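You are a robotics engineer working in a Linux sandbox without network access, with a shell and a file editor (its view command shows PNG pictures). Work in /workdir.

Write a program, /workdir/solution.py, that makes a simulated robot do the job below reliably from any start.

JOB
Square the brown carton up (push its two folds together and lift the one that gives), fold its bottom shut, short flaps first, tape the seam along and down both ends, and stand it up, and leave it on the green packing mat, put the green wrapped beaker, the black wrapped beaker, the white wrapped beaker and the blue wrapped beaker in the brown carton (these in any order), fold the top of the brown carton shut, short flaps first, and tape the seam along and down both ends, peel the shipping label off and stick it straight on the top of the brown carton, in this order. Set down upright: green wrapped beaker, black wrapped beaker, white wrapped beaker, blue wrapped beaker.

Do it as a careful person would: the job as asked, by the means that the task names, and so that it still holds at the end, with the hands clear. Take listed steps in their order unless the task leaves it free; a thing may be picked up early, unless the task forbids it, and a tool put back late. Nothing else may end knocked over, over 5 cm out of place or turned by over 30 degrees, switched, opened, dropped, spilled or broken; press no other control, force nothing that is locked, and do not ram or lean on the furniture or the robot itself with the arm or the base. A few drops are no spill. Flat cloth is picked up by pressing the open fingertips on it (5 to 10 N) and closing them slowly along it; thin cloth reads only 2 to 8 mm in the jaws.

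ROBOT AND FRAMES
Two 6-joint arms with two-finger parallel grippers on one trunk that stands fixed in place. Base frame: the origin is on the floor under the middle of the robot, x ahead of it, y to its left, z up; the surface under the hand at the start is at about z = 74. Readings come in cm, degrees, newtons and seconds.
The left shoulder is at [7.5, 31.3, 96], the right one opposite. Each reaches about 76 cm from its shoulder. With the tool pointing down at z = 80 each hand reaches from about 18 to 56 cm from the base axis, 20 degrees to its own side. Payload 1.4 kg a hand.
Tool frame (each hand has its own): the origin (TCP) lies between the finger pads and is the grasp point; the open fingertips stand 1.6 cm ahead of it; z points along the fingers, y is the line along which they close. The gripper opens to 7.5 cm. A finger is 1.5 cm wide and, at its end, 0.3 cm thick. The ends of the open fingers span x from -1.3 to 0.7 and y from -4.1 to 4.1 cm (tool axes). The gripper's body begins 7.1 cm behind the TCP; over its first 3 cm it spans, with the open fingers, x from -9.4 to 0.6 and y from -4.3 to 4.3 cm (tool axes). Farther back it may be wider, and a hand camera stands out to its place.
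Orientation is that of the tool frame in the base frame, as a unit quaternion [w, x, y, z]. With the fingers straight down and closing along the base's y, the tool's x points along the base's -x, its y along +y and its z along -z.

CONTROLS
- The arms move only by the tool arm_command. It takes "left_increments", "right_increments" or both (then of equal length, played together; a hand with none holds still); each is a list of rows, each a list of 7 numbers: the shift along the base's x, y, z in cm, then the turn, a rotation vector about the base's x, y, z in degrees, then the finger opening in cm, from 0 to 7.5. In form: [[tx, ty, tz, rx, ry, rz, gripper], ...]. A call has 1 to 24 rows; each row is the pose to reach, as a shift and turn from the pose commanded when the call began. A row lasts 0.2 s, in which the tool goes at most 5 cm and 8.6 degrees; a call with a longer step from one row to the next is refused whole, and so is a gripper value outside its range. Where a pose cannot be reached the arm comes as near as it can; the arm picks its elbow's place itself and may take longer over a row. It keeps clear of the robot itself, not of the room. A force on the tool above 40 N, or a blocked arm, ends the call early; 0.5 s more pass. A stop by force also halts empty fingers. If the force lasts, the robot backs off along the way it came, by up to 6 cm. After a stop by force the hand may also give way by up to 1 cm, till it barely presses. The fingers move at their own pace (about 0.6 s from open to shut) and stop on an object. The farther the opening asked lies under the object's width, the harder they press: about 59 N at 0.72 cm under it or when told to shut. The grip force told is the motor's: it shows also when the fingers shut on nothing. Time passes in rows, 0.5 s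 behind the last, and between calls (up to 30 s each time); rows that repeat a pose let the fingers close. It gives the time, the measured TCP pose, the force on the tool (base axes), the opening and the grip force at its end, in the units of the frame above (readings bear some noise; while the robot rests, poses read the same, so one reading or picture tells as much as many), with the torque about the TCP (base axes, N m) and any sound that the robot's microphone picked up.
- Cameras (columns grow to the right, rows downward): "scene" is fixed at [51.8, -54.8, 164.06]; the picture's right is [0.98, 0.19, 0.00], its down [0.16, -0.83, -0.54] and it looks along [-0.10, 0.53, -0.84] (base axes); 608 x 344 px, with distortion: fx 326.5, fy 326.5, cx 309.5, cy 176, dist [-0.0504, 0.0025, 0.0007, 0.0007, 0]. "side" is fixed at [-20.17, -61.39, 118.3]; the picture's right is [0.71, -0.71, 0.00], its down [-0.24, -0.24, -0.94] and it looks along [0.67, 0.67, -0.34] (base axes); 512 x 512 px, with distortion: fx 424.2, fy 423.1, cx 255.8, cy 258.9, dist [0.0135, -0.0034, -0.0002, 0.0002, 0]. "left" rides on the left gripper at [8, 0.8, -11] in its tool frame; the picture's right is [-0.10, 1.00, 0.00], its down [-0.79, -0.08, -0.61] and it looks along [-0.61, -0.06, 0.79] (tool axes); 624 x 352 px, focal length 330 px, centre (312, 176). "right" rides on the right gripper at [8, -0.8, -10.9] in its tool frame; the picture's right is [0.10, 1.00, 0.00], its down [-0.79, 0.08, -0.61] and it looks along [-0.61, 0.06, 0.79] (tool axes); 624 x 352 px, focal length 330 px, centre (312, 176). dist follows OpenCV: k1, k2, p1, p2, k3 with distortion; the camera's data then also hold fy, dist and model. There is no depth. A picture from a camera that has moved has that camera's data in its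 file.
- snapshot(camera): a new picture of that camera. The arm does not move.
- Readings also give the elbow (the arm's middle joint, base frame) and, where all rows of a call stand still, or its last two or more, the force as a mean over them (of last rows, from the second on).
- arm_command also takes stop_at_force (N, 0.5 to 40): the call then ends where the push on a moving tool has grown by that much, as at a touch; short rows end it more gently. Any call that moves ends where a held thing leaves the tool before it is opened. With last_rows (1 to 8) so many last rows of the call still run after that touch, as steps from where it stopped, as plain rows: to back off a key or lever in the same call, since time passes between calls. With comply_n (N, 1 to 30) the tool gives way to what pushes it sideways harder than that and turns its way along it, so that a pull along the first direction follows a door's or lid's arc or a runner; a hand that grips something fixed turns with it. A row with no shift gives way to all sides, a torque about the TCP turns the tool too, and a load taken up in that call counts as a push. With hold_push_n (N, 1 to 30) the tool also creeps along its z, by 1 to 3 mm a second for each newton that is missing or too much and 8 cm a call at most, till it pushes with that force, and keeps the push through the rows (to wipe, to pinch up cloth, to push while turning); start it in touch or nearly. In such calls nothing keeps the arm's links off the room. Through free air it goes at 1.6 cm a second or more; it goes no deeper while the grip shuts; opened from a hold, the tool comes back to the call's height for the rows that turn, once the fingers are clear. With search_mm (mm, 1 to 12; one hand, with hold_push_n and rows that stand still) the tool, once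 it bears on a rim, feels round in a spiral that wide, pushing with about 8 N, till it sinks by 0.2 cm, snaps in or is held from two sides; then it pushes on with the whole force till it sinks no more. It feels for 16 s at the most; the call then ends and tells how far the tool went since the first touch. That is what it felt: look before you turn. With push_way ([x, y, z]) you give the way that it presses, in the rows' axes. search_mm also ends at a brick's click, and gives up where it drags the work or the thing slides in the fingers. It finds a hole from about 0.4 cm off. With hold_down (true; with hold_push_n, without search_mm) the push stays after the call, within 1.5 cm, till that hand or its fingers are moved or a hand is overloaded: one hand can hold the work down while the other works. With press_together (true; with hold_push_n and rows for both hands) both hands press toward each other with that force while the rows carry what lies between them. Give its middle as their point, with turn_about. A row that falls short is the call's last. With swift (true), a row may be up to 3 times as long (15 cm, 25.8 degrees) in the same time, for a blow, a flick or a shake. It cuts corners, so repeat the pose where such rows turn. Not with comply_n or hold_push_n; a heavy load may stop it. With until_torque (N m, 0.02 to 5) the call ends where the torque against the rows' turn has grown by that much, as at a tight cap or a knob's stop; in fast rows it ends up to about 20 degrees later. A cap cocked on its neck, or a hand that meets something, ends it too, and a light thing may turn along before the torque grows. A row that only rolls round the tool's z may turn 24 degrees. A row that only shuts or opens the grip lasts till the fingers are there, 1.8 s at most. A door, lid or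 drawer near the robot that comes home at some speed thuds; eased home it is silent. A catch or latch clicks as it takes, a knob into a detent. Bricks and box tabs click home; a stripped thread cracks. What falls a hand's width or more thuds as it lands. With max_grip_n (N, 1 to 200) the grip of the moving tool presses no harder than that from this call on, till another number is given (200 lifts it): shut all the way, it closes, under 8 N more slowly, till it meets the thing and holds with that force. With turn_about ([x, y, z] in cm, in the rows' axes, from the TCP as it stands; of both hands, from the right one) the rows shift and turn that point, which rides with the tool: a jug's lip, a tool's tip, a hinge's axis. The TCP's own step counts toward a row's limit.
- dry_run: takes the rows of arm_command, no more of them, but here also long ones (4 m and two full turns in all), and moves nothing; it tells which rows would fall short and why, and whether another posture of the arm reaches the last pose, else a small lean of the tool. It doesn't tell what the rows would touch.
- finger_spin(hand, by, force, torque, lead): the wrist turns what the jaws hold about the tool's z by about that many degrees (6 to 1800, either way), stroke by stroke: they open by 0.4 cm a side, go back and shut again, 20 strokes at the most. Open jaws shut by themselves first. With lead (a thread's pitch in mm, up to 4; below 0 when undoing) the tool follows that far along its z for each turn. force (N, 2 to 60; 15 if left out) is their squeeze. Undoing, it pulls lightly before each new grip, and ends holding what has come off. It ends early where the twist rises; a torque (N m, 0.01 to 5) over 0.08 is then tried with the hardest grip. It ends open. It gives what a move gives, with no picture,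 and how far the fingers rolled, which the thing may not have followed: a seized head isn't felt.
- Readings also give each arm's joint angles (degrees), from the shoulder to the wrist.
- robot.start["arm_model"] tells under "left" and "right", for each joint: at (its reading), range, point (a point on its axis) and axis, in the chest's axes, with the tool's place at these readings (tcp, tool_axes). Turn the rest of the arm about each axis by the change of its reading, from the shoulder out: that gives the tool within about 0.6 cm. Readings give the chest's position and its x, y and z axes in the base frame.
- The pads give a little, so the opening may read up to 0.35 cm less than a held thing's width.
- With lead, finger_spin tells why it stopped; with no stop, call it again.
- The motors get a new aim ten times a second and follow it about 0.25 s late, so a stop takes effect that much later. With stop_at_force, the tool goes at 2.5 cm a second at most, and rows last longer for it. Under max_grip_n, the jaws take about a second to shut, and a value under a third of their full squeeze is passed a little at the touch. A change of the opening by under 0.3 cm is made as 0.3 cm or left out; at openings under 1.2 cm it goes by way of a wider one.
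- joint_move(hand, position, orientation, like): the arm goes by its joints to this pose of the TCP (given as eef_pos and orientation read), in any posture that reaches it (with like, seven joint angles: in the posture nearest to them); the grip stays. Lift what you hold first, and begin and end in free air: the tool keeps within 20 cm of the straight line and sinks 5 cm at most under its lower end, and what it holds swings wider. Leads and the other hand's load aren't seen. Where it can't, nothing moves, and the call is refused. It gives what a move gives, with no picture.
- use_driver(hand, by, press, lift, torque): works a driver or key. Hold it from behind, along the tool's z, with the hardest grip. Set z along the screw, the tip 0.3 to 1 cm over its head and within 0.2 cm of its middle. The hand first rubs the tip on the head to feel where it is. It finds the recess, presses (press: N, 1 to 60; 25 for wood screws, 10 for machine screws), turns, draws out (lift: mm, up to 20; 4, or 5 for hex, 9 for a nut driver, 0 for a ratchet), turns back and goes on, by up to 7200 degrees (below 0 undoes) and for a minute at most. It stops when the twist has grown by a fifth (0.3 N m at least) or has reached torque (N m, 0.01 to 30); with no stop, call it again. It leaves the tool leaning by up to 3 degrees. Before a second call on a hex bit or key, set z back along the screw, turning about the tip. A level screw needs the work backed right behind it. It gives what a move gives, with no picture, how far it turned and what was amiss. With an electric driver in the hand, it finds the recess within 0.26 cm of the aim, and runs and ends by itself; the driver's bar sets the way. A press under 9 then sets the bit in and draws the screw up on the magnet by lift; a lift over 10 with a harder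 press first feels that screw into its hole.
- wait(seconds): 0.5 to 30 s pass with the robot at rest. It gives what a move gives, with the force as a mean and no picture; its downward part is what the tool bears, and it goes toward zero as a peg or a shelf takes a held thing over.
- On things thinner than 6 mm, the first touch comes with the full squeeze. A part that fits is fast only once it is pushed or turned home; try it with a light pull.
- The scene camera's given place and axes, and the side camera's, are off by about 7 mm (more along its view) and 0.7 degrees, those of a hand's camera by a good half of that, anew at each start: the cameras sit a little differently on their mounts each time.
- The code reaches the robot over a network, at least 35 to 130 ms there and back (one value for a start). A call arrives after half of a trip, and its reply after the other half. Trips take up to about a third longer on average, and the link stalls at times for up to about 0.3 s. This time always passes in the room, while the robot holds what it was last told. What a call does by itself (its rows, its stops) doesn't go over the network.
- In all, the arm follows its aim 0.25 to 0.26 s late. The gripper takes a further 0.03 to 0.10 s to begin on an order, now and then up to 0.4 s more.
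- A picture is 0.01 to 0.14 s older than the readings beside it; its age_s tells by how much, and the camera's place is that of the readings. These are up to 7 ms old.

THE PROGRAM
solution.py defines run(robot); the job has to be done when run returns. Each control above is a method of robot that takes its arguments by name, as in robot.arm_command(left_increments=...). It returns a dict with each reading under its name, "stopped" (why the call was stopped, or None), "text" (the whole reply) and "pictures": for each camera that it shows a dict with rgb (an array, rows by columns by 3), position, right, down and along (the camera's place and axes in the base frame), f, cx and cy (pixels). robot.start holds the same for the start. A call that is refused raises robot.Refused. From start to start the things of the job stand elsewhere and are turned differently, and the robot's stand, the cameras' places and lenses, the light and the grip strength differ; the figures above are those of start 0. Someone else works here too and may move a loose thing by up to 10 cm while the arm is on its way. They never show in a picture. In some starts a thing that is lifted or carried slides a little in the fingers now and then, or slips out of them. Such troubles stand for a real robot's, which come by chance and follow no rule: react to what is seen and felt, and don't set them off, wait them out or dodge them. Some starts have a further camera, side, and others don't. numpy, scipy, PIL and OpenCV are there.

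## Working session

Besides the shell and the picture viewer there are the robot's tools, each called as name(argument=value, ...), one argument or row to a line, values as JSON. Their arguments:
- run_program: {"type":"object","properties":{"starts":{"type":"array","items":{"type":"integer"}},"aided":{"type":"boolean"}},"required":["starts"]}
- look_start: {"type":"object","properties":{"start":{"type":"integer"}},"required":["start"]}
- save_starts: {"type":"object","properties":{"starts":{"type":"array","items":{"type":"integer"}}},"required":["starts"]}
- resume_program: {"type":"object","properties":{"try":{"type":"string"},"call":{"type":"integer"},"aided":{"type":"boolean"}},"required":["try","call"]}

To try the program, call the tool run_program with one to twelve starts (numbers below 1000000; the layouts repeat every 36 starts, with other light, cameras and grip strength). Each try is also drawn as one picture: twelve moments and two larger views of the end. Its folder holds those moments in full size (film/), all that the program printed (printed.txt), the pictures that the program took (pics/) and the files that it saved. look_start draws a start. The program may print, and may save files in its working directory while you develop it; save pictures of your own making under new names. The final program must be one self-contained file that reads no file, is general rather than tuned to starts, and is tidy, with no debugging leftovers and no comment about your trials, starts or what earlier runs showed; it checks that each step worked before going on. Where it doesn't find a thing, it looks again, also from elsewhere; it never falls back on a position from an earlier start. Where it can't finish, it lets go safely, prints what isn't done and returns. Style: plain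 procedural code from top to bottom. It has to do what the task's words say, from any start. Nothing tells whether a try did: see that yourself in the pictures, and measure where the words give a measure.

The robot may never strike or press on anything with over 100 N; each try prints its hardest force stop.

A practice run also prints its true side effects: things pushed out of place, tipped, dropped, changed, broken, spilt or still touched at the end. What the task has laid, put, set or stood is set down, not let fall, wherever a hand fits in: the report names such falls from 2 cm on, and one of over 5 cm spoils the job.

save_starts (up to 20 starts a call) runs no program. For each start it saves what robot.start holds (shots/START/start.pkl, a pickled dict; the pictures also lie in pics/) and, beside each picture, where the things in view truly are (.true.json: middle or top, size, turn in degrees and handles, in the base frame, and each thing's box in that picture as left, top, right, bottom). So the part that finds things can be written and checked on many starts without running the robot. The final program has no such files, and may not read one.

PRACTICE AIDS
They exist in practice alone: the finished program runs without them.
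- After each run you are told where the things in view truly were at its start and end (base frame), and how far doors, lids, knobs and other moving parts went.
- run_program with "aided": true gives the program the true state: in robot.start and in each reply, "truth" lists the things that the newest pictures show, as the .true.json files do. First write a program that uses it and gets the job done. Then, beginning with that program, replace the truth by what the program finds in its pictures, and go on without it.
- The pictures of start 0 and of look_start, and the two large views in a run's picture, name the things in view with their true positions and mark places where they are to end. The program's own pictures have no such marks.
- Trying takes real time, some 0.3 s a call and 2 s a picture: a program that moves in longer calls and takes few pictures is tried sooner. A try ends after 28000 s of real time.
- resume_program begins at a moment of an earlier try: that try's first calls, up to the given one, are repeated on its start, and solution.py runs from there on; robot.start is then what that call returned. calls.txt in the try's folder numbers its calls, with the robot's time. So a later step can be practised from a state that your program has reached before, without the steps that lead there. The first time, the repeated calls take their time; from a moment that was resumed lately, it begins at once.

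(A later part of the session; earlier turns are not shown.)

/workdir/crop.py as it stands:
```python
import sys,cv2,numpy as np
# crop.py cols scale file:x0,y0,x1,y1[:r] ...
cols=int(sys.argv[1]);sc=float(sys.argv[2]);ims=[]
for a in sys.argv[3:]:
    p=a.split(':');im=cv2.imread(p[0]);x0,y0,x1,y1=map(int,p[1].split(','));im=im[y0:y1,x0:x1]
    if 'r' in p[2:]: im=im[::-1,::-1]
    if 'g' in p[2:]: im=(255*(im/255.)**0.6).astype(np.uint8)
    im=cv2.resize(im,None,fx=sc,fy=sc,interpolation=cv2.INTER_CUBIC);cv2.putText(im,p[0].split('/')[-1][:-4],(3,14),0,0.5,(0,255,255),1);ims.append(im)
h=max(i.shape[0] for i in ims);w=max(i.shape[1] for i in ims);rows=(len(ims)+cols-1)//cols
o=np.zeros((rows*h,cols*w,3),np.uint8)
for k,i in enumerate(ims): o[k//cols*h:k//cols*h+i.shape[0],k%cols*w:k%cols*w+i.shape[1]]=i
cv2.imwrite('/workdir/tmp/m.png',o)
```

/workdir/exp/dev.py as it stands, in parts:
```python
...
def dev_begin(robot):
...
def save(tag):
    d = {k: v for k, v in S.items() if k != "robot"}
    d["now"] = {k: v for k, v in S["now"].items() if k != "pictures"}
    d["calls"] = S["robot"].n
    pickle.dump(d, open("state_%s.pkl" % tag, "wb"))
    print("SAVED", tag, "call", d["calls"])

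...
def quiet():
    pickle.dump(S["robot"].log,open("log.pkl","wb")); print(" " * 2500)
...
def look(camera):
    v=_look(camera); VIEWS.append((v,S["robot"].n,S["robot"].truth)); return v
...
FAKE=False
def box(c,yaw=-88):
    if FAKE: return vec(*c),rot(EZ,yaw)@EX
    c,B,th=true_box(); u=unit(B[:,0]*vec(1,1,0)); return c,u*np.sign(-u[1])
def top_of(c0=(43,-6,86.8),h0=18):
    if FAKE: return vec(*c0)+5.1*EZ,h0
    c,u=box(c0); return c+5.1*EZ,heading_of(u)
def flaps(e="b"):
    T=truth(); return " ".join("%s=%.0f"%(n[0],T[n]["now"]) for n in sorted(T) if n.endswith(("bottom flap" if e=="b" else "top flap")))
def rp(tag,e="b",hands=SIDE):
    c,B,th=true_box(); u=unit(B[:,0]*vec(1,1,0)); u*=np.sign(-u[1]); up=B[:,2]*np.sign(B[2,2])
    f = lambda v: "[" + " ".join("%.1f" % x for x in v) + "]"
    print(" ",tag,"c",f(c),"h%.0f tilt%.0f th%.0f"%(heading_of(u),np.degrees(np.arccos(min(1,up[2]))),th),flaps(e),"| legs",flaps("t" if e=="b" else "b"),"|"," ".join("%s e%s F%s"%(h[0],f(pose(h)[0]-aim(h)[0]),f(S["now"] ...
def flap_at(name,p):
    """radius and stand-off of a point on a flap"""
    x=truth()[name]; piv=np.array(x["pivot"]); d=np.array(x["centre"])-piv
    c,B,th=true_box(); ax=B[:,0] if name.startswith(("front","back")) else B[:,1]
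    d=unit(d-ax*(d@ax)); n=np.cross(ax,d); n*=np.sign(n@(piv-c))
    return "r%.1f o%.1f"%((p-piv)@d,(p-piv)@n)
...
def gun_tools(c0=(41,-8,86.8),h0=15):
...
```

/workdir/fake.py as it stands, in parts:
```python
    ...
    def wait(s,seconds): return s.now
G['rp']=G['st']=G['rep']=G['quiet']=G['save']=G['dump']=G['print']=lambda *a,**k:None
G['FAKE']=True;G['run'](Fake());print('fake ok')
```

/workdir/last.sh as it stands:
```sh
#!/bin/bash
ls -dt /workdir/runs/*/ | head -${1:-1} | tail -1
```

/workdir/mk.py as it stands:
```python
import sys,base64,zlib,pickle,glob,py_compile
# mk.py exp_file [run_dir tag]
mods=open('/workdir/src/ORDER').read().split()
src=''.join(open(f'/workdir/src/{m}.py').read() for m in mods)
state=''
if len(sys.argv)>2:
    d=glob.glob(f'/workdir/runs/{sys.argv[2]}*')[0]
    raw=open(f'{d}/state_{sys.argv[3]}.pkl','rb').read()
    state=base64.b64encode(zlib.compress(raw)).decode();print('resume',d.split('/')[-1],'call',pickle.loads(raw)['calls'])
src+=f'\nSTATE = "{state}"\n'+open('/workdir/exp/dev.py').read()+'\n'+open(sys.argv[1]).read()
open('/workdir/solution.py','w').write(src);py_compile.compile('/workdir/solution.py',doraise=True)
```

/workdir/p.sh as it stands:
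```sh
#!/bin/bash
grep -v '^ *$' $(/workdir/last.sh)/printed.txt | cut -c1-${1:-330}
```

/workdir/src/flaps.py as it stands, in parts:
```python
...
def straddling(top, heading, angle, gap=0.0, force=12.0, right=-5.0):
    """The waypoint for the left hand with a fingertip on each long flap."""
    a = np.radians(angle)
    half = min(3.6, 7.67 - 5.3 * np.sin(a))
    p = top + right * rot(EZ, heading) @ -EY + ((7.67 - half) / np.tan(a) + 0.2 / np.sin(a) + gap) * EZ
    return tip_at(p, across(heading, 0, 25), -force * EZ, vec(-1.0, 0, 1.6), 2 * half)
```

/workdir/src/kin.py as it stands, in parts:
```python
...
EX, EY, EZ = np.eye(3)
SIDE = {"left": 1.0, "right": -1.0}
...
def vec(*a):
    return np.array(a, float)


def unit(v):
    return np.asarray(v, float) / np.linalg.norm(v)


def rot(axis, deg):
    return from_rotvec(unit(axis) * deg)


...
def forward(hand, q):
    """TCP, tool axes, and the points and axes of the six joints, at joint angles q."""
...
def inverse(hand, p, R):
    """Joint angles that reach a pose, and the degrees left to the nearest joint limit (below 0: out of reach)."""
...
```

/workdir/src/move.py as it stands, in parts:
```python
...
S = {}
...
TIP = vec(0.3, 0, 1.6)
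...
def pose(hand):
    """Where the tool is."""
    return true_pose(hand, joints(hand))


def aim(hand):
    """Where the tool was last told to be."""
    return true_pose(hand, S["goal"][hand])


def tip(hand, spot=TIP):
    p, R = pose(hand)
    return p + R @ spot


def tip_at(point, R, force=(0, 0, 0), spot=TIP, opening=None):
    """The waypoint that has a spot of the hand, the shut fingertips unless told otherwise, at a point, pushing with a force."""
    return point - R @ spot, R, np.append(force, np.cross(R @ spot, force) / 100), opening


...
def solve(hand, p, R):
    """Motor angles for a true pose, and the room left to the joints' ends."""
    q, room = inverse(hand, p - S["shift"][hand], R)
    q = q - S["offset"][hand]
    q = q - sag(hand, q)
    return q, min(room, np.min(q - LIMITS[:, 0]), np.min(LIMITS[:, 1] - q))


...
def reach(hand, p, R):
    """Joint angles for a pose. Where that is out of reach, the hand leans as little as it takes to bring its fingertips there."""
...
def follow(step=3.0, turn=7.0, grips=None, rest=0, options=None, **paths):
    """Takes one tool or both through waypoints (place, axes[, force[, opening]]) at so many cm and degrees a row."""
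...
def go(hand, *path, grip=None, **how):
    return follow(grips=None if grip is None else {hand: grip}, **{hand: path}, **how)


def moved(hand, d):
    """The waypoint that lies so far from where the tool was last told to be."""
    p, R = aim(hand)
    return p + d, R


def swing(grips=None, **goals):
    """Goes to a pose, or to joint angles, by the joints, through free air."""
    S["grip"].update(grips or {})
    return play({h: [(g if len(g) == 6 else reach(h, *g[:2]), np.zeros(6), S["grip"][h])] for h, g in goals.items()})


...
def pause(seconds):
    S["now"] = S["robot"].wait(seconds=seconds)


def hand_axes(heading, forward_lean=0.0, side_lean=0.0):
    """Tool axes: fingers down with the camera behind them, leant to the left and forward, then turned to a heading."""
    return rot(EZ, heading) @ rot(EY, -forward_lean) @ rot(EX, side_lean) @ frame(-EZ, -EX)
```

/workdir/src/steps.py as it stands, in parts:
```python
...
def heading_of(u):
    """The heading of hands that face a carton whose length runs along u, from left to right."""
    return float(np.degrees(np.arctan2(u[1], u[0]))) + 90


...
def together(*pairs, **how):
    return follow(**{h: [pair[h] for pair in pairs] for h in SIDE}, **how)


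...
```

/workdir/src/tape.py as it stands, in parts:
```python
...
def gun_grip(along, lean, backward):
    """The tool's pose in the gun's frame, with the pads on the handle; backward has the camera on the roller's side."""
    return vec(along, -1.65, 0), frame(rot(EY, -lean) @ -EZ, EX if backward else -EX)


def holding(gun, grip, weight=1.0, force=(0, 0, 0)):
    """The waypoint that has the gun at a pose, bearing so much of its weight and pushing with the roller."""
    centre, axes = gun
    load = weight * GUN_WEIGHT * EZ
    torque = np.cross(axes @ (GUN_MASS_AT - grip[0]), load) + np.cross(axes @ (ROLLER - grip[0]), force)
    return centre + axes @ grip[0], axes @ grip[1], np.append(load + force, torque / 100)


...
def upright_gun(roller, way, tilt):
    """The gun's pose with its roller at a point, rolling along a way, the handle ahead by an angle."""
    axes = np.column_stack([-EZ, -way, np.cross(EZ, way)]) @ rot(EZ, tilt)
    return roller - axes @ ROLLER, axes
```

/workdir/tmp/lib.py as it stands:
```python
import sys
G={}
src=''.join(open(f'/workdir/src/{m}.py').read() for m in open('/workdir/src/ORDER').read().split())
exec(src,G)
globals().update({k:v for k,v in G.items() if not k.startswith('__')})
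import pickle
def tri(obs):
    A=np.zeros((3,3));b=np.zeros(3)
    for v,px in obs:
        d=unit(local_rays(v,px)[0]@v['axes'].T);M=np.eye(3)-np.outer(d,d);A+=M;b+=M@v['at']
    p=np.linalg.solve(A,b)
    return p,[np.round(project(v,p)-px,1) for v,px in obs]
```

```bash
cd /workdir && ./p.sh; R=$(./last.sh); python3 crop.py 3 2 $(ls $R/pics/*side.png | tail -4 | sed 's/$/:100,130,310,360/') $(ls $R/pics/*scene.png | tail -1 | sed 's/$/:170,80,380,310/') $(ls $R/pics/*left.png | tail -1 | sed 's/$/:200,0,410,230/')
```

```text
down u12.2 s-0.0 z-5.4 a43 F 0.3 0.6 -3.5    c [41.3 -8.2 86.8] h15 tilt0 th89 b=90 f=90 l=90 r=90 | legs f=2 l=-0 | 
tilt u14.3 s0.3 z-5.5 a17 F 2.8 1.5 -2.9    c [41.3 -8.2 86.8] h15 tilt0 th89 b=90 f=90 l=90 r=90 | legs f=2 l=-0 | 
SAVED tilt call 183
f0.0 -4 u16.0 s0.2 z-6.7 a14 F 3.0 -0.3 -1.0    c [41.3 -8.2 86.8] h15 tilt0 th89 b=90 f=90 l=90 r=90 | legs f=2 l=-0 | 
   #186 heard: snap
f-1.0 -8 u16.5 s-0.1 z-7.0 a14 F 5.6 -0.5 3.7    c [41.3 -8.2 86.8] h15 tilt0 th89 b=90 f=90 l=90 r=90 | legs f=2 l=-0 | 
off u16.9 s-0.2 z-4.9 a18 F -1.8 -0.9 -4.9    c [41.5 -9.5 86.8] h16 tilt0 th89 b=90 f=90 l=90 r=90 | legs f=1 l=-0 | 
SAVED cut call 197
```

View /workdir/tmp/m.png

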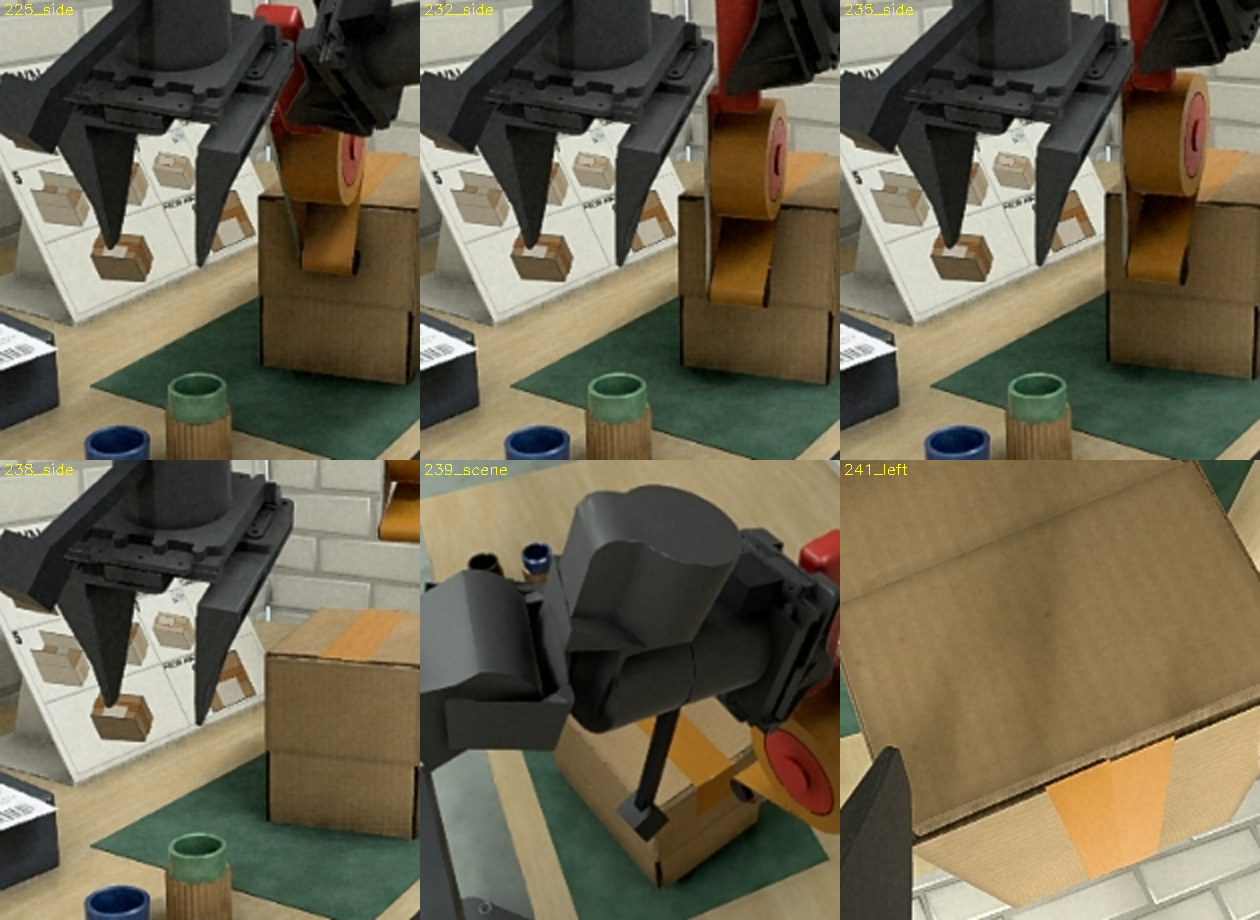

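```bash
cd /workdir
cat > exp/e22.py <<'E'
def run(robot):
    dev_begin(robot)
    look("scene")
    top,h,way,w,tell=gun_tools()
    go("left",straddling(top-0.17*EZ,h,90,0,20))
    go("right",w(-15,-9,-6),w(-12.55,-9,-6),step=0.7)
    z=-9
    for f in (0.5,1,1.5,2,2.5,3.2):
        go("right",w(-12.55,z,-6,f,0.5),w(-12.55,z+1.2,-6,f,0.5),step=0.4,rest=2); z+=1.2; tell("f%.1f"%f)
    go("right",w(-12.55,z,-6),w(-15,z,-6),step=0.5); tell("off")
    for u in (-18,-20,-21,-22,-23,-25,-28):
        go("right",w(u,z,-6),step=0.7); tell("u%d"%u)
        if "snap" in S["now"]["text"]: break
    go("right",w(-28,8,-6)); look("scene")
    quiet()
E
python3 mk.py exp/e22.py 055 gun && python3 fake.py | tail -5
```

```text
resume 055_start1 call 158
fake ok
```

resume_program(
  try="055_start1",
  call=158,
  aided=true,
)

```text
start 1: the program ran to its end; ended at 382 s after 29 calls; force stops 0; side effects: carton back bottom is still touched; carton front bottom is still touched; pc gun is still touched; picture: runs/061_start1/film.png
truly, at the start (base frame, cm): brown carton middle [45.6, -1.2, 74.4], turned -87.0 degrees; green packing mat top [42.5, -5.0, 74.2], turned -90.0 degrees; green wrapped beaker middle [39.5, 22.9, 77.6], turned 113.0 degrees; brown carton inside top [41.1, -1.4, 82.0], turned -87.0 degrees; black wrapped beaker middle [30.7, 34.4, 77.6], turned -84.0 degrees; white wrapped beaker middle [49.7, 40.9, 77.6], turned -169.0 degrees; blue wrapped beaker middle [38.9, 33.4, 77.6], turned 131.0 degrees; shipping label middle [60.2, 26.6, 81.5], turned -99.0 degrees; brown carton left bottom flap middle [37.0, 2.0, 75.0], turned to 0.0 degrees (shut 90.0, open 0.0); brown carton front bottom flap middle [36.7, -1.6, 74.4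], turned to 0.0 degrees (shut 90.0, open 0.0); brown carton left wall middle [45.4, 2.3, 75.0], turned to 2.0 degrees (shut 90.0, open 0.0); brown carton back bottom flap middle [37.4, -16.5, 75.3], turned to 0.0 degrees (shut 90.0, open 0.0); brown carton back wall middle [46.3, -16.1, 75.3], turned to 178.0 degrees (shut 90.0, open 0.0); brown carton left top flap middle [53.9, 2.7, 75.0], turned to 0.0 degrees (shut 90.0, open 0.0); brown carton front top flap middle [54.5, -0.8, 74.4], turned to 0.0 degrees (shut 90.0, open 0.0); brown carton right wall middle [46.5, -19.7, 74.6], turned to 2.0 degrees (shut 90.0, open 0.0)
truly, at the end (base frame, cm): brown carton middle [33.7, -9.9, 86.8], turned -75.0 degrees; green wrapped beaker middle [39.5, 22.9, 77.6], turned 113.0 degrees; brown carton inside top [41.2, -7.9, 91.3], turned -75.0 degrees; black wrapped beaker middle [30.7, 34.4, 77.6], turned -84.0 degrees; white wrapped beaker middle [49.7, 40.9, 77.6], turned -169.0 degrees; blue wrapped beaker middle [38.9, 33.4, 77.6], turned 131.0 degrees; shipping label middle [60.2, 26.6, 81.5], turned -99.0 degrees; brown carton left bottom flap middle [39.3, -1.0, 91.5], turned to 90.0 degrees (shut 90.0, open 0.0); red tape gun middle [49.8, -40.7, 114.2], turned 99.0 degrees; brown carton left wall middle [38.4, 2.7, 86.8], turned to 88.8 degrees (shut 90.0, open 0.0); brown carton front bottom flap middle [37.4, -8.9, 91.9], turned to 90.3 degrees (shut 90.0, open 0.0); brown carton back bottom flap middle [45.0, -7.2, 91.9], turned to 90.2 degrees (shut 90.0, open 0.0); brown carton back wall middle [48.7, -6.3, 86.8], turned to 91.1 degrees (shut 90.0, open 0.0); brown carton right bottom flap middle [43.1, -15.2, 91.5], turned to 90.0 degrees (shut 90.0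, open 0.0); brown carton left top flap middle [38.4, 2.7, 78.3], turned to -0.0 degrees (shut 90.0, open 0.0); brown carton front top flap middle [33.9, -9.9, 78.0], turned to 2.0 degrees (shut 90.0, open 0.0)
truly, parts that move: brown carton left bottom flap turns from 90 (shut) to 0 (open) degrees: 0 at the start, 0 to 90 on the way, 90 at the end; brown carton front bottom flap turns from 90 (shut) to 0 (open) degrees: 0 at the start, 0 to 90.3 on the way, 90.3 at the end; brown carton left wall turns from 90 (shut) to 0 (open) degrees: 2 at the start, 2 to 89 on the way, 88.8 at the end; brown carton back bottom flap turns from 90 (shut) to 0 (open) degrees: 0 at the start, 0 to 90.3 on the way, 90.2 at the end; brown carton back wall turns from 90 (shut) to 0 (open) degrees: 178 at the start, 91 to 178 on the way, 91.1 at the end; brown carton left top flap turns from 90 (shut) to 0 (open) degrees: 0 at the start, 0 to 0 on the way, -0 at the end; brown carton front top flap turns from 90 (shut) to 0 (open) degrees: 0 at the start, 0 to 2.5 on the way, 2 at the end; brown carton right wall turns from 90 (shut) to 0 (open) degrees: 2 at the start, 2 to 89 on the way, 89 at the end
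```

```bash
cd /workdir && ./p.sh | cut -c1-90; R=$(./last.sh); python3 crop.py 4 2 $(ls $R/pics/*scene.png | tail -8 | sed 's/$/:240,180,400,340/')
```

```text
f0.5 u-12.8 s0.2 z-7.7 a-5 F -1.2 -0.7 -4.2    c [41.2 -8.1 86.8] h15 tilt0 th89 b=90 f=90
f1.0 u-12.8 s0.2 z-6.5 a-6 F -1.3 -0.5 -4.5    c [41.2 -8.1 86.8] h15 tilt0 th89 b=90 f=90
f1.5 u-12.8 s0.2 z-5.3 a-6 F -2.2 0.5 -5.3    c [41.2 -8.1 86.8] h15 tilt0 th89 b=90 f=90 
   #168 heard: rip
f2.0 u-12.7 s-0.0 z-4.2 a-6 F -2.4 -0.1 -6.0    c [41.2 -8.1 86.8] h15 tilt0 th89 b=90 f=9
f2.5 u-12.6 s-0.1 z-3.1 a-6 F -3.0 -0.3 -6.0    c [41.2 -8.1 86.8] h15 tilt0 th89 b=90 f=9
   #172 heard: rip
f3.2 u-12.5 s-0.1 z-1.8 a-6 F -3.2 -0.8 -5.4    c [41.2 -8.1 86.8] h15 tilt0 th89 b=90 f=9
off u-14.8 s-0.5 z-2.3 a-6 F 1.1 -1.0 -5.8    c [41.2 -8.1 86.8] h15 tilt0 th89 b=90 f=90 
u-18 u-17.8 s-0.3 z-2.1 a-6 F 1.3 -1.1 -5.3    c [41.2 -8.1 86.8] h15 tilt0 th89 b=90 f=90
u-20 u-19.9 s-0.2 z-2.0 a-6 F 0.8 -1.2 -5.4    c [41.2 -8.1 86.8] h15 tilt0 th89 b=90 f=90
u-21 u-20.8 s-0.3 z-2.1 a-6 F 1.9 -1.4 -5.0    c [41.2 -8.1 86.8] h15 tilt0 th89 b=90 f=90
u-22 u-21.9 s-0.2 z-2.1 a-6 F 1.0 -1.0 -5.0    c [41.2 -8.1 86.8] h15 tilt0 th89 b=90 f=90
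   #184 heard: snap
u-23 u-22.7 s-0.3 z-1.9 a-6 F 0.2 -0.9 -5.3    c [41.2 -8.1 86.8] h15 tilt0 th89 b=90 f=90
```

View /workdir/tmp/m.png

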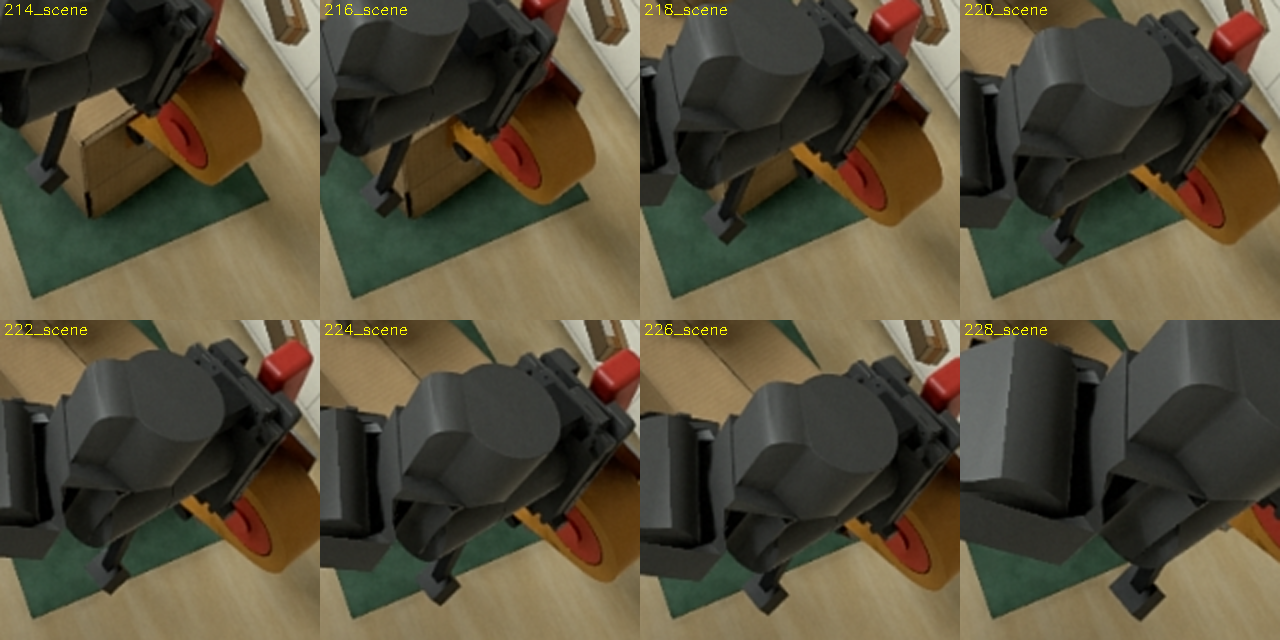

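```bash
cd /workdir
cat > tmp/body.py <<'E'
exec(open('/workdir/tmp/lib.py').read())
def seg(a,b,r,n=6): return [(*(a+(b-a)*t),r) for t in np.linspace(0,1,n)]
def arm_balls(hand,q,w=0):
    p,R,P,A=forward(hand,q)
    f=P[3]-P[2]; kink=unit(np.cross(A[2],f))
    B=seg(P[1],P[2],4.5)+seg(P[2],P[3],4.5,8)+seg(P[3],P[4],4,3)+seg(P[4],p+R@vec(-4.4,0,-10),3.6,3)
    T=lambda *x:p+R@vec(*x)
    for y in(-3,0,3): B+=seg(T(-7.8,y,-8.5),T(-1,y,-8.5),1.8,4)
    for s in(-1,1):
        B+=seg(T(0,s*(w/2+1.2),-6),T(0,s*(w/2+.2),1.2),1.0,4)+seg(T(-7,s*(w/2+.6),-6),T(-1,s*(w/2+.2),1),0.8,4)
    B+=seg(T(0,0,-14),T(8,0,-12),1.0,3)+[(*T(8.5,0,-12),2.2)]
    return np.array(B)
def gun_balls(c,A):
    T=lambda *x:c+A@vec(*x)
    B=seg(T(-13.5,-1.6,0),T(-3,-1.6,0),1.7)+[(*T(3.7+2.7*np.cos(a),1+2.7*np.sin(a),0),3.2) for a in np.arange(8)*np.pi/4]+seg(T(14.1,-4.8,-1.7),T(14.1,-4.8,1.7),1.4,3)+seg(T(8,-2,-2.5),T(13,-4,-2.5),0.6,3)
    return np.array(B)
def gap(a,b): return (np.linalg.norm(a[:,None,:3]-b[None,:,:3],axis=2)-a[:,None,3]-b[None,:,3]).min()
def room(h,p,R):
    q,r=inverse(h,p,R); return q,min(r,q[2]-34,160-q[2])
E
cat > tmp/s2.py <<'E'
exec(open('/workdir/tmp/body.py').read())
path=[(-16,-6,-6),(-12.5,2,-4),(-1,1.2,5),(5,1.2,25),(12,1.5,40),(12.6,-5.5,42),(13.5,-5.5,25),(20,0,25)]
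for h in (35,45,55,65):
  way=rot(EZ,h)@EY; side=np.cross(way,EZ)
  for W in ((40,-8),(44,-8),(40,-17),(44,-17),(47,-12),(47,-19)):
    out=[]
    for tz in (92.1,84.8):
      top=vec(*W,tz); best=None
      for beta in (10,20,30,40):
        g=gun_grip(-5,beta,True); rr=[];balls=[]
        for u,z,a in path:
            G_=upright_gun(top+u*way+z*EZ,way,a); p,R,_=holding(G_,g); q,r=room('right',p,R); rr.append(r)
            balls.append(np.vstack([arm_balls('right',q,2.2),gun_balls(*G_)]))
        if best is None or min(rr)>best[0]: best=(min(rr),beta,int(np.argmin(rr)),np.vstack(balls[2:]))
      bl=(-99,)
      for u in (-4,0,4):
        pt=top+u*way+5.6*side
        az=np.degrees(np.arctan2(pt[1]-30,pt[0]-6))
        for f in (15,30,45):
          for s in (10,25,40):
            for roll in (0,90):
              R=hand_axes(az,f,-s)@rot(EZ,roll); q,r=room('left',pt-R@TIP,R)
              if r>3: bl=max(bl,(round(gap(arm_balls('left',q),best[3]),1),u,f,s,roll))
      out.append("R%3.0f b%d@%d L%s"%(*best[:3],bl))
    print(h,W,*out)
E
python3 tmp/s2.py | sed 's/np.float64//g'
```

```text
35 (40, -8) R 34 b10@6 L((-0.4), 4, 45, 40, 0) R 31 b20@5 L((0.2), 4, 45, 40, 0)
35 (44, -8) R 36 b10@6 L((-0.6), 4, 45, 40, 0) R 36 b20@5 L((-1.3), 4, 45, 40, 0)
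35 (40, -17) R 31 b30@5 L((1.8), 0, 45, 40, 0) R 31 b40@5 L((1.8), 4, 30, 40, 0)
35 (44, -17) R 32 b30@1 L((1.7), 4, 45, 40, 0) R 35 b40@5 L((1.8), 0, 45, 40, 0)
35 (47, -12) R 41 b20@5 L((0.8), 4, 45, 40, 0) R 37 b30@5 L((-0.2), 4, 45, 40, 0)
35 (47, -19) R 29 b20@5 L((0.6), 4, 45, 25, 0) R 29 b30@6 L((1.7), 4, 45, 40, 0)
45 (40, -8) R 35 b20@6 L((2.6), -4, 45, 40, 0) R 34 b30@5 L((2.7), -4, 30, 40, 0)
45 (44, -8) R 37 b20@5 L((2.1), -4, 45, 40, 0) R 36 b30@6 L((1.8), 4, 30, 40, 0)
45 (40, -17) R 28 b30@1 L((2.4), -4, 45, 25, 0) R 29 b40@6 L((2.6), -4, 45, 40, 0)
45 (44, -17) R 19 b20@5 L((1.8), 4, 45, 40, 0) R 20 b40@1 L((2.3), -4, 45, 25, 0)
45 (47, -12) R 30 b20@5 L((1.8), 4, 45, 40, 0) R 31 b30@6 L((1.8), 4, 45, 40, 0)
45 (47, -19) R 17 b20@5 L((1.8), 4, 45, 40, 0) R 16 b30@5 L((1.8), 4, 45, 40, 0)
55 (40, -8) R 24 b20@5 L((2.6), -4, 45, 40, 0) R 27 b40@1 L((2.7), -4, 30, 40, 0)
55 (44, -8) R 24 b20@5 L((2.6), -4, 45, 40, 0) R 25 b30@5 L((2.6), -4, 45, 40, 0)
55 (40, -17) R 10 b20@5 L((2.5), -4, 45, 25, 0) R 18 b40@5 L((2.6), -4, 45, 40, 0)
55 (44, -17) R 10 b20@5 L((1.8), 4, 45, 40, 0) R  6 b30@5 L((2.5), -4, 45, 25, 0)
55 (47, -12) R 10 b10@5 L((2.4), -4, 45, 25, 0) R  9 b30@0 L((2.4), -4, 45, 25, 0)
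55 (47, -19) R  1 b10@5 L((1.8), 4, 45, 40, 0) R -5 b20@5 L((1.8), 4, 45, 40, 0)
65 (40, -8) R 14 b20@5 L((2.7), -4, 30, 40, 0) R 11 b30@5 L((2.7), -4, 30, 40, 0)
65 (44, -8) R  5 b10@5 L((2.6), -4, 45, 40, 0) R  2 b20@5 L((2.6), -4, 45, 40, 0)
65 (40, -17) R  2 b20@1 L((2.6), -4, 45, 40, 0) R -3 b30@5 L((2.6), -4, 45, 40, 0)
65 (44, -17) R -3 b10@5 L((2.5), -4, 45, 25, 0) R-12 b20@5 L((2.5), -4, 45, 25, 0)
65 (47, -12) R  2 b10@5 L((2.5), -4, 45, 25, 0) R -6 b20@0 L((2.6), -4, 45, 40, 0)
65 (47, -19) R-20 b10@0 L((1.9), -4, 45, 40, 90) R-19 b10@5 L((1.9), -4, 45, 40, 90)
```

```bash
cd /workdir && cp src/flaps.py tmp/flaps_h18.py
python3 - <<'E'
s=open('src/move.py').read()
s+='''

def spare(hand, *waypoints):
    """The least room that the joints have at these waypoints, counting a stretched or folded elbow as a limit."""
    return min(min(room, q[2] - 36, 160 - q[2]) for q, room in (solve(hand, *w[:2]) for w in waypoints))


def best_lean(hand, path, wanted=0.0, leans=range(-20, 71, 5)):
    """The lean, as near to the wanted one as may be, with which the waypoints path(lean) are in easy reach."""
    return max(leans, key=lambda lean: min(spare(hand, *path(lean)), 18) - abs(lean - wanted) / 8)
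'''
open('src/move.py','w').write(s)
E
cat > src/flaps.py <<'E'


# ---------------------------------------------------------------- moving the carton and folding its flaps

def at_end(hand, middle, heading, lean, gap=0.0, squeeze=0.0, down=0.0):
    """The waypoint with a hand's shut fingertips at the middle of its end wall."""
    inward = SIDE[hand] * rot(EZ, heading) @ -EY
    return tip_at(middle - (11.35 + gap) * inward, hand_axes(heading, lean, -SIDE[hand] * 36), squeeze * inward - down * EZ)


def shift_carton(middle, heading, goal, goal_heading, lift=0.8, squeeze=6.0):
    """Takes the carton between both hands by its end walls and sets it down at another place and heading."""
    lean = {h: best_lean(h, lambda a: [at_end(h, c, turn, a, gap) for c, turn in ((middle, heading), (goal, goal_heading)) for gap in (0, 3)], 15) for h in SIDE}
    print(lean)

    def both(t, up=0.0, *how):
        return {h: at_end(h, middle + (goal - middle) * t + up * EZ, heading + (goal_heading - heading) * t, lean[h], *how) for h in SIDE}

    swing(**both(0, 14, 5), grips={"left": 0, "right": 0})
    together(both(0, 5, 4), both(0, 0, 2.5))
    together(both(0), both(0, 0, 0, squeeze), *[both(t, lift, 0, squeeze) for t in np.linspace(0, 1, 5)], both(1, 0, 0, squeeze, 1), both(1), both(1, 0, 2.5), step=1, turn=3)
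    together(both(1, 5, 4), both(1, 14, 5))


def flap_pair(top, heading, long):
    """Two opposite flaps, one for each hand, with the leans that suit the arms."""
    pair = {"top": top - (0 if long else 0.4) * EZ, "heading": heading - 90 * long, "half": 7.67 if long else 11.17, "force": 6.8 if long else 3.8, "lean": {}}
    for h in SIDE:
        pair["lean"][h] = best_lean(h, lambda a: [pushing({**pair, "lean": {h: a}}, h, *where) for where in ((-10, 7), (0, 0), (90, 6))], 5)
    print(pair["lean"])
    return pair


def on_flap(pair, hand, angle, radius):
    """A point on the outside of a hand's flap, and the way into the flap."""
    out, a = SIDE[hand] * rot(EZ, pair["heading"]) @ EY, np.radians(angle)
    normal = out * np.cos(a) + EZ * np.sin(a)
    return pair["top"] + pair["half"] * out + radius * (EZ * np.cos(a) - out * np.sin(a)) + 0.2 * normal, -normal


def pushing(pair, hand, angle, radius=5.7, force=0.0, gap=0.0):
    """The waypoint with a hand's shut fingertips on its flap; below radius 0 they are on the wall."""
    p, into = on_flap(pair, hand, angle, radius)
    return tip_at(p - gap * into, hand_axes(pair["heading"], pair["lean"][hand], -SIDE[hand] * (38 - angle / 7)), force * into)


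def on_both(pair, left, right, gap=0.0, up=0.0):
    return {h: (w[0] + up * EZ, *w[1:]) for h, w in (("left", pushing(pair, "left", *left, gap=gap)), ("right", pushing(pair, "right", *right, gap=gap)))}


def fold_flap(pair, hand, first, last, brace):
    """Folds one flap from an angle to another, while the other hand braces the carton at (angle, radius) on the opposite side.

    The arms are softer than the crease, so it goes in short steps, each with the force that the last one showed to be needed."""
    other = "left" if hand == "right" else "right"
    hinge, inward = on_flap(pair, hand, 0, 0)

    def both(angle, force):
        level = force * max(0, np.cos(np.radians(angle)))
        giving = brace[0] + level * (brace[1] > 0)
        return {hand: pushing(pair, hand, angle, 5.7, force), other: pushing(pair, other, giving, brace[1], level / np.cos(np.radians(giving)))}

    def leaning(point):
        return np.degrees(np.arctan2((point - hinge) @ inward, (point - hinge)[2]))

    angle, force = first + 12.0, pair["force"]
    together(both(first, 0), both(first + 6, force / 2), step=0.8)
    for _ in range(16):
        waypoints = both(angle, force)
        together(waypoints, step=0.8)
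        push = waypoints[hand][2][:3]
        give = 0.03 * push + ((pose(other)[0] - aim(other)[0]) @ inward + 0.04 * push @ inward) * inward
        ahead = leaning(tip(hand) - give) - leaning(aim(hand)[0] + aim(hand)[1] @ TIP)
        yield "a%d f%.1f s%.1f" % (angle, force, angle + ahead)
        if angle + ahead > min(last - 8, 72) or FAKE:
            break
        force = np.clip(force - 0.09 * np.clip(ahead, -10, 15) + (0.2 if angle < 25 else -0.2), 2.5, 12)
        angle = np.clip(angle + ahead + 9, 12, last)
    if last > 80:
        together(both(82, force + 1), both(90, force + 1), step=0.8)
        yield "end"


def fold_short_flaps(top, heading, ends):
    """Breaks each short flap over by itself, then bends both in well past level and holds them till the creases have set."""
    pair = flap_pair(top, heading, False)
    swing(**on_both(pair, (0,), (0,), 2.5, 5.5), grips={"left": 0, "right": 0})
    together(on_both(pair, (0, 2.5), (0,), 2.5))
    yield from fold_flap(pair, "right", 0, 58, (0, 2.5))
    together(on_both(pair, (0, 2.5), (28,)), on_both(pair, (0,), (26, 2.5), 0.5), step=1.2)
    yield from fold_flap(pair, "left", 0, 58, (27, 2.5))
    together(on_both(pair, (28,), (27, 2.5)), on_both(pair, (26,), (26,), 0.3),
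             *[on_both(pair, (min(a, ends[0]), 5.7, 4), (min(a, ends[1]), 5.7, 4)) for a in range(45, 150, 15)], step=1)
    yield "both"
    pause(30)
    together(*[on_both(pair, (min(a, ends[0]),), (min(a, ends[1]),)) for a in range(135, 55, -15)], on_both(pair, (60,), (60,), 0, 9), step=1.5)
    yield "free"


def straddling(top, heading, angle, gap=0.0, force=0.0, along=5.0, lean=35):
    """The waypoint for the left hand with a fingertip on each long flap."""
    a = np.radians(angle)
    half = min(3.6, 7.67 - 5.3 * np.sin(a))
    p = top + along * rot(EZ, heading) @ EY + ((7.67 - half) / np.tan(a) + 0.2 / np.sin(a) + gap) * EZ
    return tip_at(p, hand_axes(heading - 90, lean), -force * EZ, vec(0.7, 0, 1.6), 2 * half)


def fold_long_flaps(top, heading):
    """Folds each long flap down once, then takes both under the left hand's open fingers."""
    pair = flap_pair(top, heading, True)
    swing(**on_both(pair, (0,), (0,), 2.5, 5.5), grips={"left": 0, "right": 0})
    together(on_both(pair, (0, 2.5), (0,), 2.5))
    yield from fold_flap(pair, "right", 0, 90, (0, 2.5))
    pause(5)
    together(on_both(pair, (0, 2.5), (70,)), on_both(pair, (0, 4), (45,)), on_both(pair, (0,), (20, 4), 0.5), on_both(pair, (0,), (0, -1.2), 1), step=1.5)
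    yield from fold_flap(pair, "left", 0, 90, (0, -1.2))
    pause(5)
    together(on_both(pair, (70,), (0, -1.2)), on_both(pair, (45,), (0, -1.2), 0.5), on_both(pair, (45,), (0, 2), 3, 2), step=1.5)
    yield "free"
    follow(left=[straddling(top, heading, 48, 4, along=1)], right=[moved("right", vec(-2, -8, 8))])
    yield "above"
    go("left", *[straddling(top, heading, a, 0, f, min(5, a / 10 - 4)) for a, f in ((50, 0), (60, 4), (75, 8), (90, 14))], step=0.8)
    yield "held"
E
cat > exp/e16.py <<'E'
def run(robot):
    dev_begin(robot)
    look("scene")
    c,u=box((43.3,-5.9,86.8),-90)
    shift_carton(c,heading_of(u),vec(43,-9,86.8),45); look("scene")
    if not FAKE: rp("yawed")
    save("yawed")
    top,h=top_of((43,-9,86.8),45)
    def say(tag,names):
        if not FAKE: print(*[flap_at(n+" bottom flap",tip(k,vec(0,0,1.6))) for n,k in zip(names,SIDE)],end=""); rp(tag,hands=())
    for tag in fold_short_flaps(top,h,(135,135)): say(tag,("left","right"))
    look("scene"); save("shorts")
    top,h=top_of((43,-9,86.8),45)
    for tag in fold_long_flaps(top,h): say(tag,("back","front"))
    look("scene"); look("left"); save("held")
    quiet()
E
sed -i "s/G\['rp'\]=G\['st'\]=G\['rep'\]=G\['quiet'\]=G\['save'\]=G\['dump'\]=G\['print'\]=/G['rp']=G['st']=G['rep']=G['quiet']=G['save']=G['dump']=/" fake.py
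sed -i 's/| legs",flaps("t" if e=="b" else "b"),"|",/|",/' exp/dev.py
python3 mk.py exp/e16.py 033 stood && python3 fake.py | tail -8
```

```text
resume 033_start1 call 78
{'left': 15, 'right': 60}
{'left': 5, 'right': 70}
{'left': 50, 'right': 5}
fake ok
```

```bash
cd /workdir && cat > tmp/s3.py <<'E'
exec(open('/workdir/tmp/body.py').read())
for W in ((43,-6),(44,-12),(45,-18),(36,-12)):
  for tz in (91.9,84.6):
    for hd,long in ((0,0),(15,0),(45,1),(0,1)):
      pair={"top":vec(*W,tz),"heading":hd-90*long,"half":7.67 if long else 11.17}
      o=[]
      for h in SIDE:
        row=[]
        for a in (0,45,90)+((135,) if not long else ()):
          ok=[f for f in range(-20,75,5) if room(h,*pushing({**pair,"lean":{h:f}},h,a,6)[:2])[1]>6]
          row.append("%d..%d"%(ok[0],ok[-1]) if ok else "-")
        o.append(h[0]+" "+" ".join(row))
      print(W,tz,hd,"long" if long else "short",*o,sep=" | ")
E
python3 tmp/s3.py
```

```text
(43, -6) | 91.9 | 0 | short | l -10..70 -5..70 -5..70 -5..70 | r 0..70 -5..70 -10..70 -10..65
(43, -6) | 91.9 | 15 | short | l -20..70 -20..70 -20..70 -20..70 | r 15..70 10..70 0..70 0..70
(43, -6) | 91.9 | 45 | long | l 45..70 35..70 25..70 | r -20..70 -20..70 -20..70
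(43, -6) | 91.9 | 0 | long | l - - - | r - - -
(43, -6) | 84.6 | 0 | short | l -20..70 -15..70 -10..70 -10..70 | r -10..65 -15..65 -15..65 -20..60
(43, -6) | 84.6 | 15 | short | l -20..70 -20..70 -20..70 -20..70 | r 5..70 0..70 -5..70 -10..70
(43, -6) | 84.6 | 45 | long | l 35..70 25..70 20..70 | r -20..65 -20..70 -20..70
(43, -6) | 84.6 | 0 | long | l - - 70..70 | r - - -
(44, -12) | 91.9 | 0 | short | l -5..70 5..70 5..70 5..70 | r 5..70 0..70 -5..70 -10..60
(44, -12) | 91.9 | 15 | short | l -20..70 -20..70 -10..70 -10..70 | r 20..70 10..70 5..70 0..70
(44, -12) | 91.9 | 45 | long | l 50..70 40..70 35..70 | r -20..70 -20..70 -20..70
(44, -12) | 91.9 | 0 | long | l - - - | r - - -
(44, -12) | 84.6 | 0 | short | l -15..70 -5..70 0..70 0..70 | r -5..70 -10..65 -15..60 -15..55
(44, -12) | 84.6 | 15 | short | l -20..70 -20..70 -20..70 -15..70 | r 10..70 0..70 -5..70 -10..70
(44, -12) | 84.6 | 45 | long | l 45..70 35..70 30..70 | r -20..45 -20..70 -20..70
(44, -12) | 84.6 | 0 | long | l - - - | r - - -
(45, -18) | 91.9 | 0 | short | l 5..70 15..70 20..70 20..70 | r 15..70 5..70 0..70 -5..65
(45, -18) | 91.9 | 15 | short | l -20..70 0..70 10..70 10..70 | r 30..70 20..70 5..70 0..70
(45, -18) | 91.9 | 45 | long | l 60..70 50..70 45..70 | r -20..65 -20..70 -20..70
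(45, -18) | 91.9 | 0 | long | l - - - | r -20..40 -20..45 -20..40
(45, -18) | 84.6 | 0 | short | l -5..70 5..70 15..70 10..70 | r 5..70 -5..70 -10..65 -15..60
(45, -18) | 84.6 | 15 | short | l -20..70 -15..70 0..70 0..70 | r 20..70 5..70 0..70 -5..70
(45, -18) | 84.6 | 45 | long | l 50..70 45..70 40..70 | r -20..45 -20..60 -20..70
(45, -18) | 84.6 | 0 | long | l - - - | r -20..40 -20..45 -20..40
(36, -12) | 91.9 | 0 | short | l -20..70 -20..70 -15..70 -15..70 | r 0..65 -10..60 -15..55 -20..45
(36, -12) | 91.9 | 15 | short | l -20..70 -20..70 -20..70 -20..70 | r 15..70 5..70 -5..60 -15..50
(36, -12) | 91.9 | 45 | long | l 35..70 25..70 20..70 | r -20..65 -20..70 -20..70
(36, -12) | 91.9 | 0 | long | l - - 55..70 | r - - -
(36, -12) | 84.6 | 0 | short | l -20..70 -20..70 -20..70 -20..70 | r -15..55 -20..45 -20..40 -20..35
(36, -12) | 84.6 | 15 | short | l -20..70 -20..70 -20..70 -20..70 | r 0..70 -10..60 -20..50 -20..45
(36, -12) | 84.6 | 45 | long | l 25..70 20..70 15..70 | r -20..20 -20..55 -20..70
(36, -12) | 84.6 | 0 | long | l - - 45..70 | r - - -
```

```bash
cd /workdir && python3 - <<'E'
s=open('src/flaps.py').read()
i=s.index('def flap_pair'); j=s.index('def on_flap')
s=s[:i]+'''def flap_pair(top, heading, long):
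    """Two opposite flaps, one for each hand, with the roll and the leans (flap up, flap level) that suit each arm."""
    pair = {"top": top - (0 if long else 0.4) * EZ, "heading": heading - 90 * long, "half": 7.67 if long else 11.17, "force": 6.8 if long else 3.8}
    for h in SIDE:
        roll = 180 if long and heading < 25 else 0
        pair[h] = (roll, *[best_lean(h, lambda a: [pushing({**pair, h: (roll, a, a)}, h, angle, 6.5)], 5) for angle in (0, 90)])
        print(pair[h])
    return pair


'''+s[j:]
s=s.replace('''    return tip_at(p - gap * into, hand_axes(pair["heading"], pair["lean"][hand], -SIDE[hand] * (38 - angle / 7)), force * into)''',
'''    axes = hand_axes(pair["heading"], np.interp(angle, (0, 90), pair[hand][1:]), -SIDE[hand] * (38 - angle / 7)) @ rot(EZ, pair[hand][0])
    return tip_at(p - gap * into, axes, force * into)''')
open('src/flaps.py','w').write(s)
s=open('src/move.py').read()
s=s.replace("min(spare(hand, *path(lean)), 18) - abs(lean - wanted) / 8","min(spare(hand, *path(lean)), 12) - abs(lean - wanted) / 8")
open('src/move.py','w').write(s)
E
cat > exp/e16.py <<'E'
def run(robot):
    dev_begin(robot)
    look("scene")
    top,h=top_of((43.3,-5.9,86.8),0)
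    def say(tag,names):
        if not FAKE: print(*[flap_at(n+" bottom flap",tip(k,vec(0,0,1.6))) for n,k in zip(names,SIDE)],end=""); rp(tag,hands=())
    for tag in fold_short_flaps(top,h,(135,135)): say(tag,("left","right"))
    look("scene"); save("shorts")
    c,u=box((43.3,-5.9,86.8),-90)
    shift_carton(c,heading_of(u),vec(43,-9,86.8),45); look("scene")
    if not FAKE: rp("yawed")
    save("yawed")
    top,h=top_of((43,-9,86.8),45)
    for tag in fold_long_flaps(top,h): say(tag,("back","front"))
    look("scene"); look("left"); save("held")
    quiet()
E
python3 mk.py exp/e16.py 033 stood && python3 fake.py | tail -8
```

```text
resume 033_start1 call 78
(0, 5, 5)
(0, 10, 5)
{'left': 15, 'right': 60}
(0, 45, 30)
(0, 5, 5)
fake ok
```

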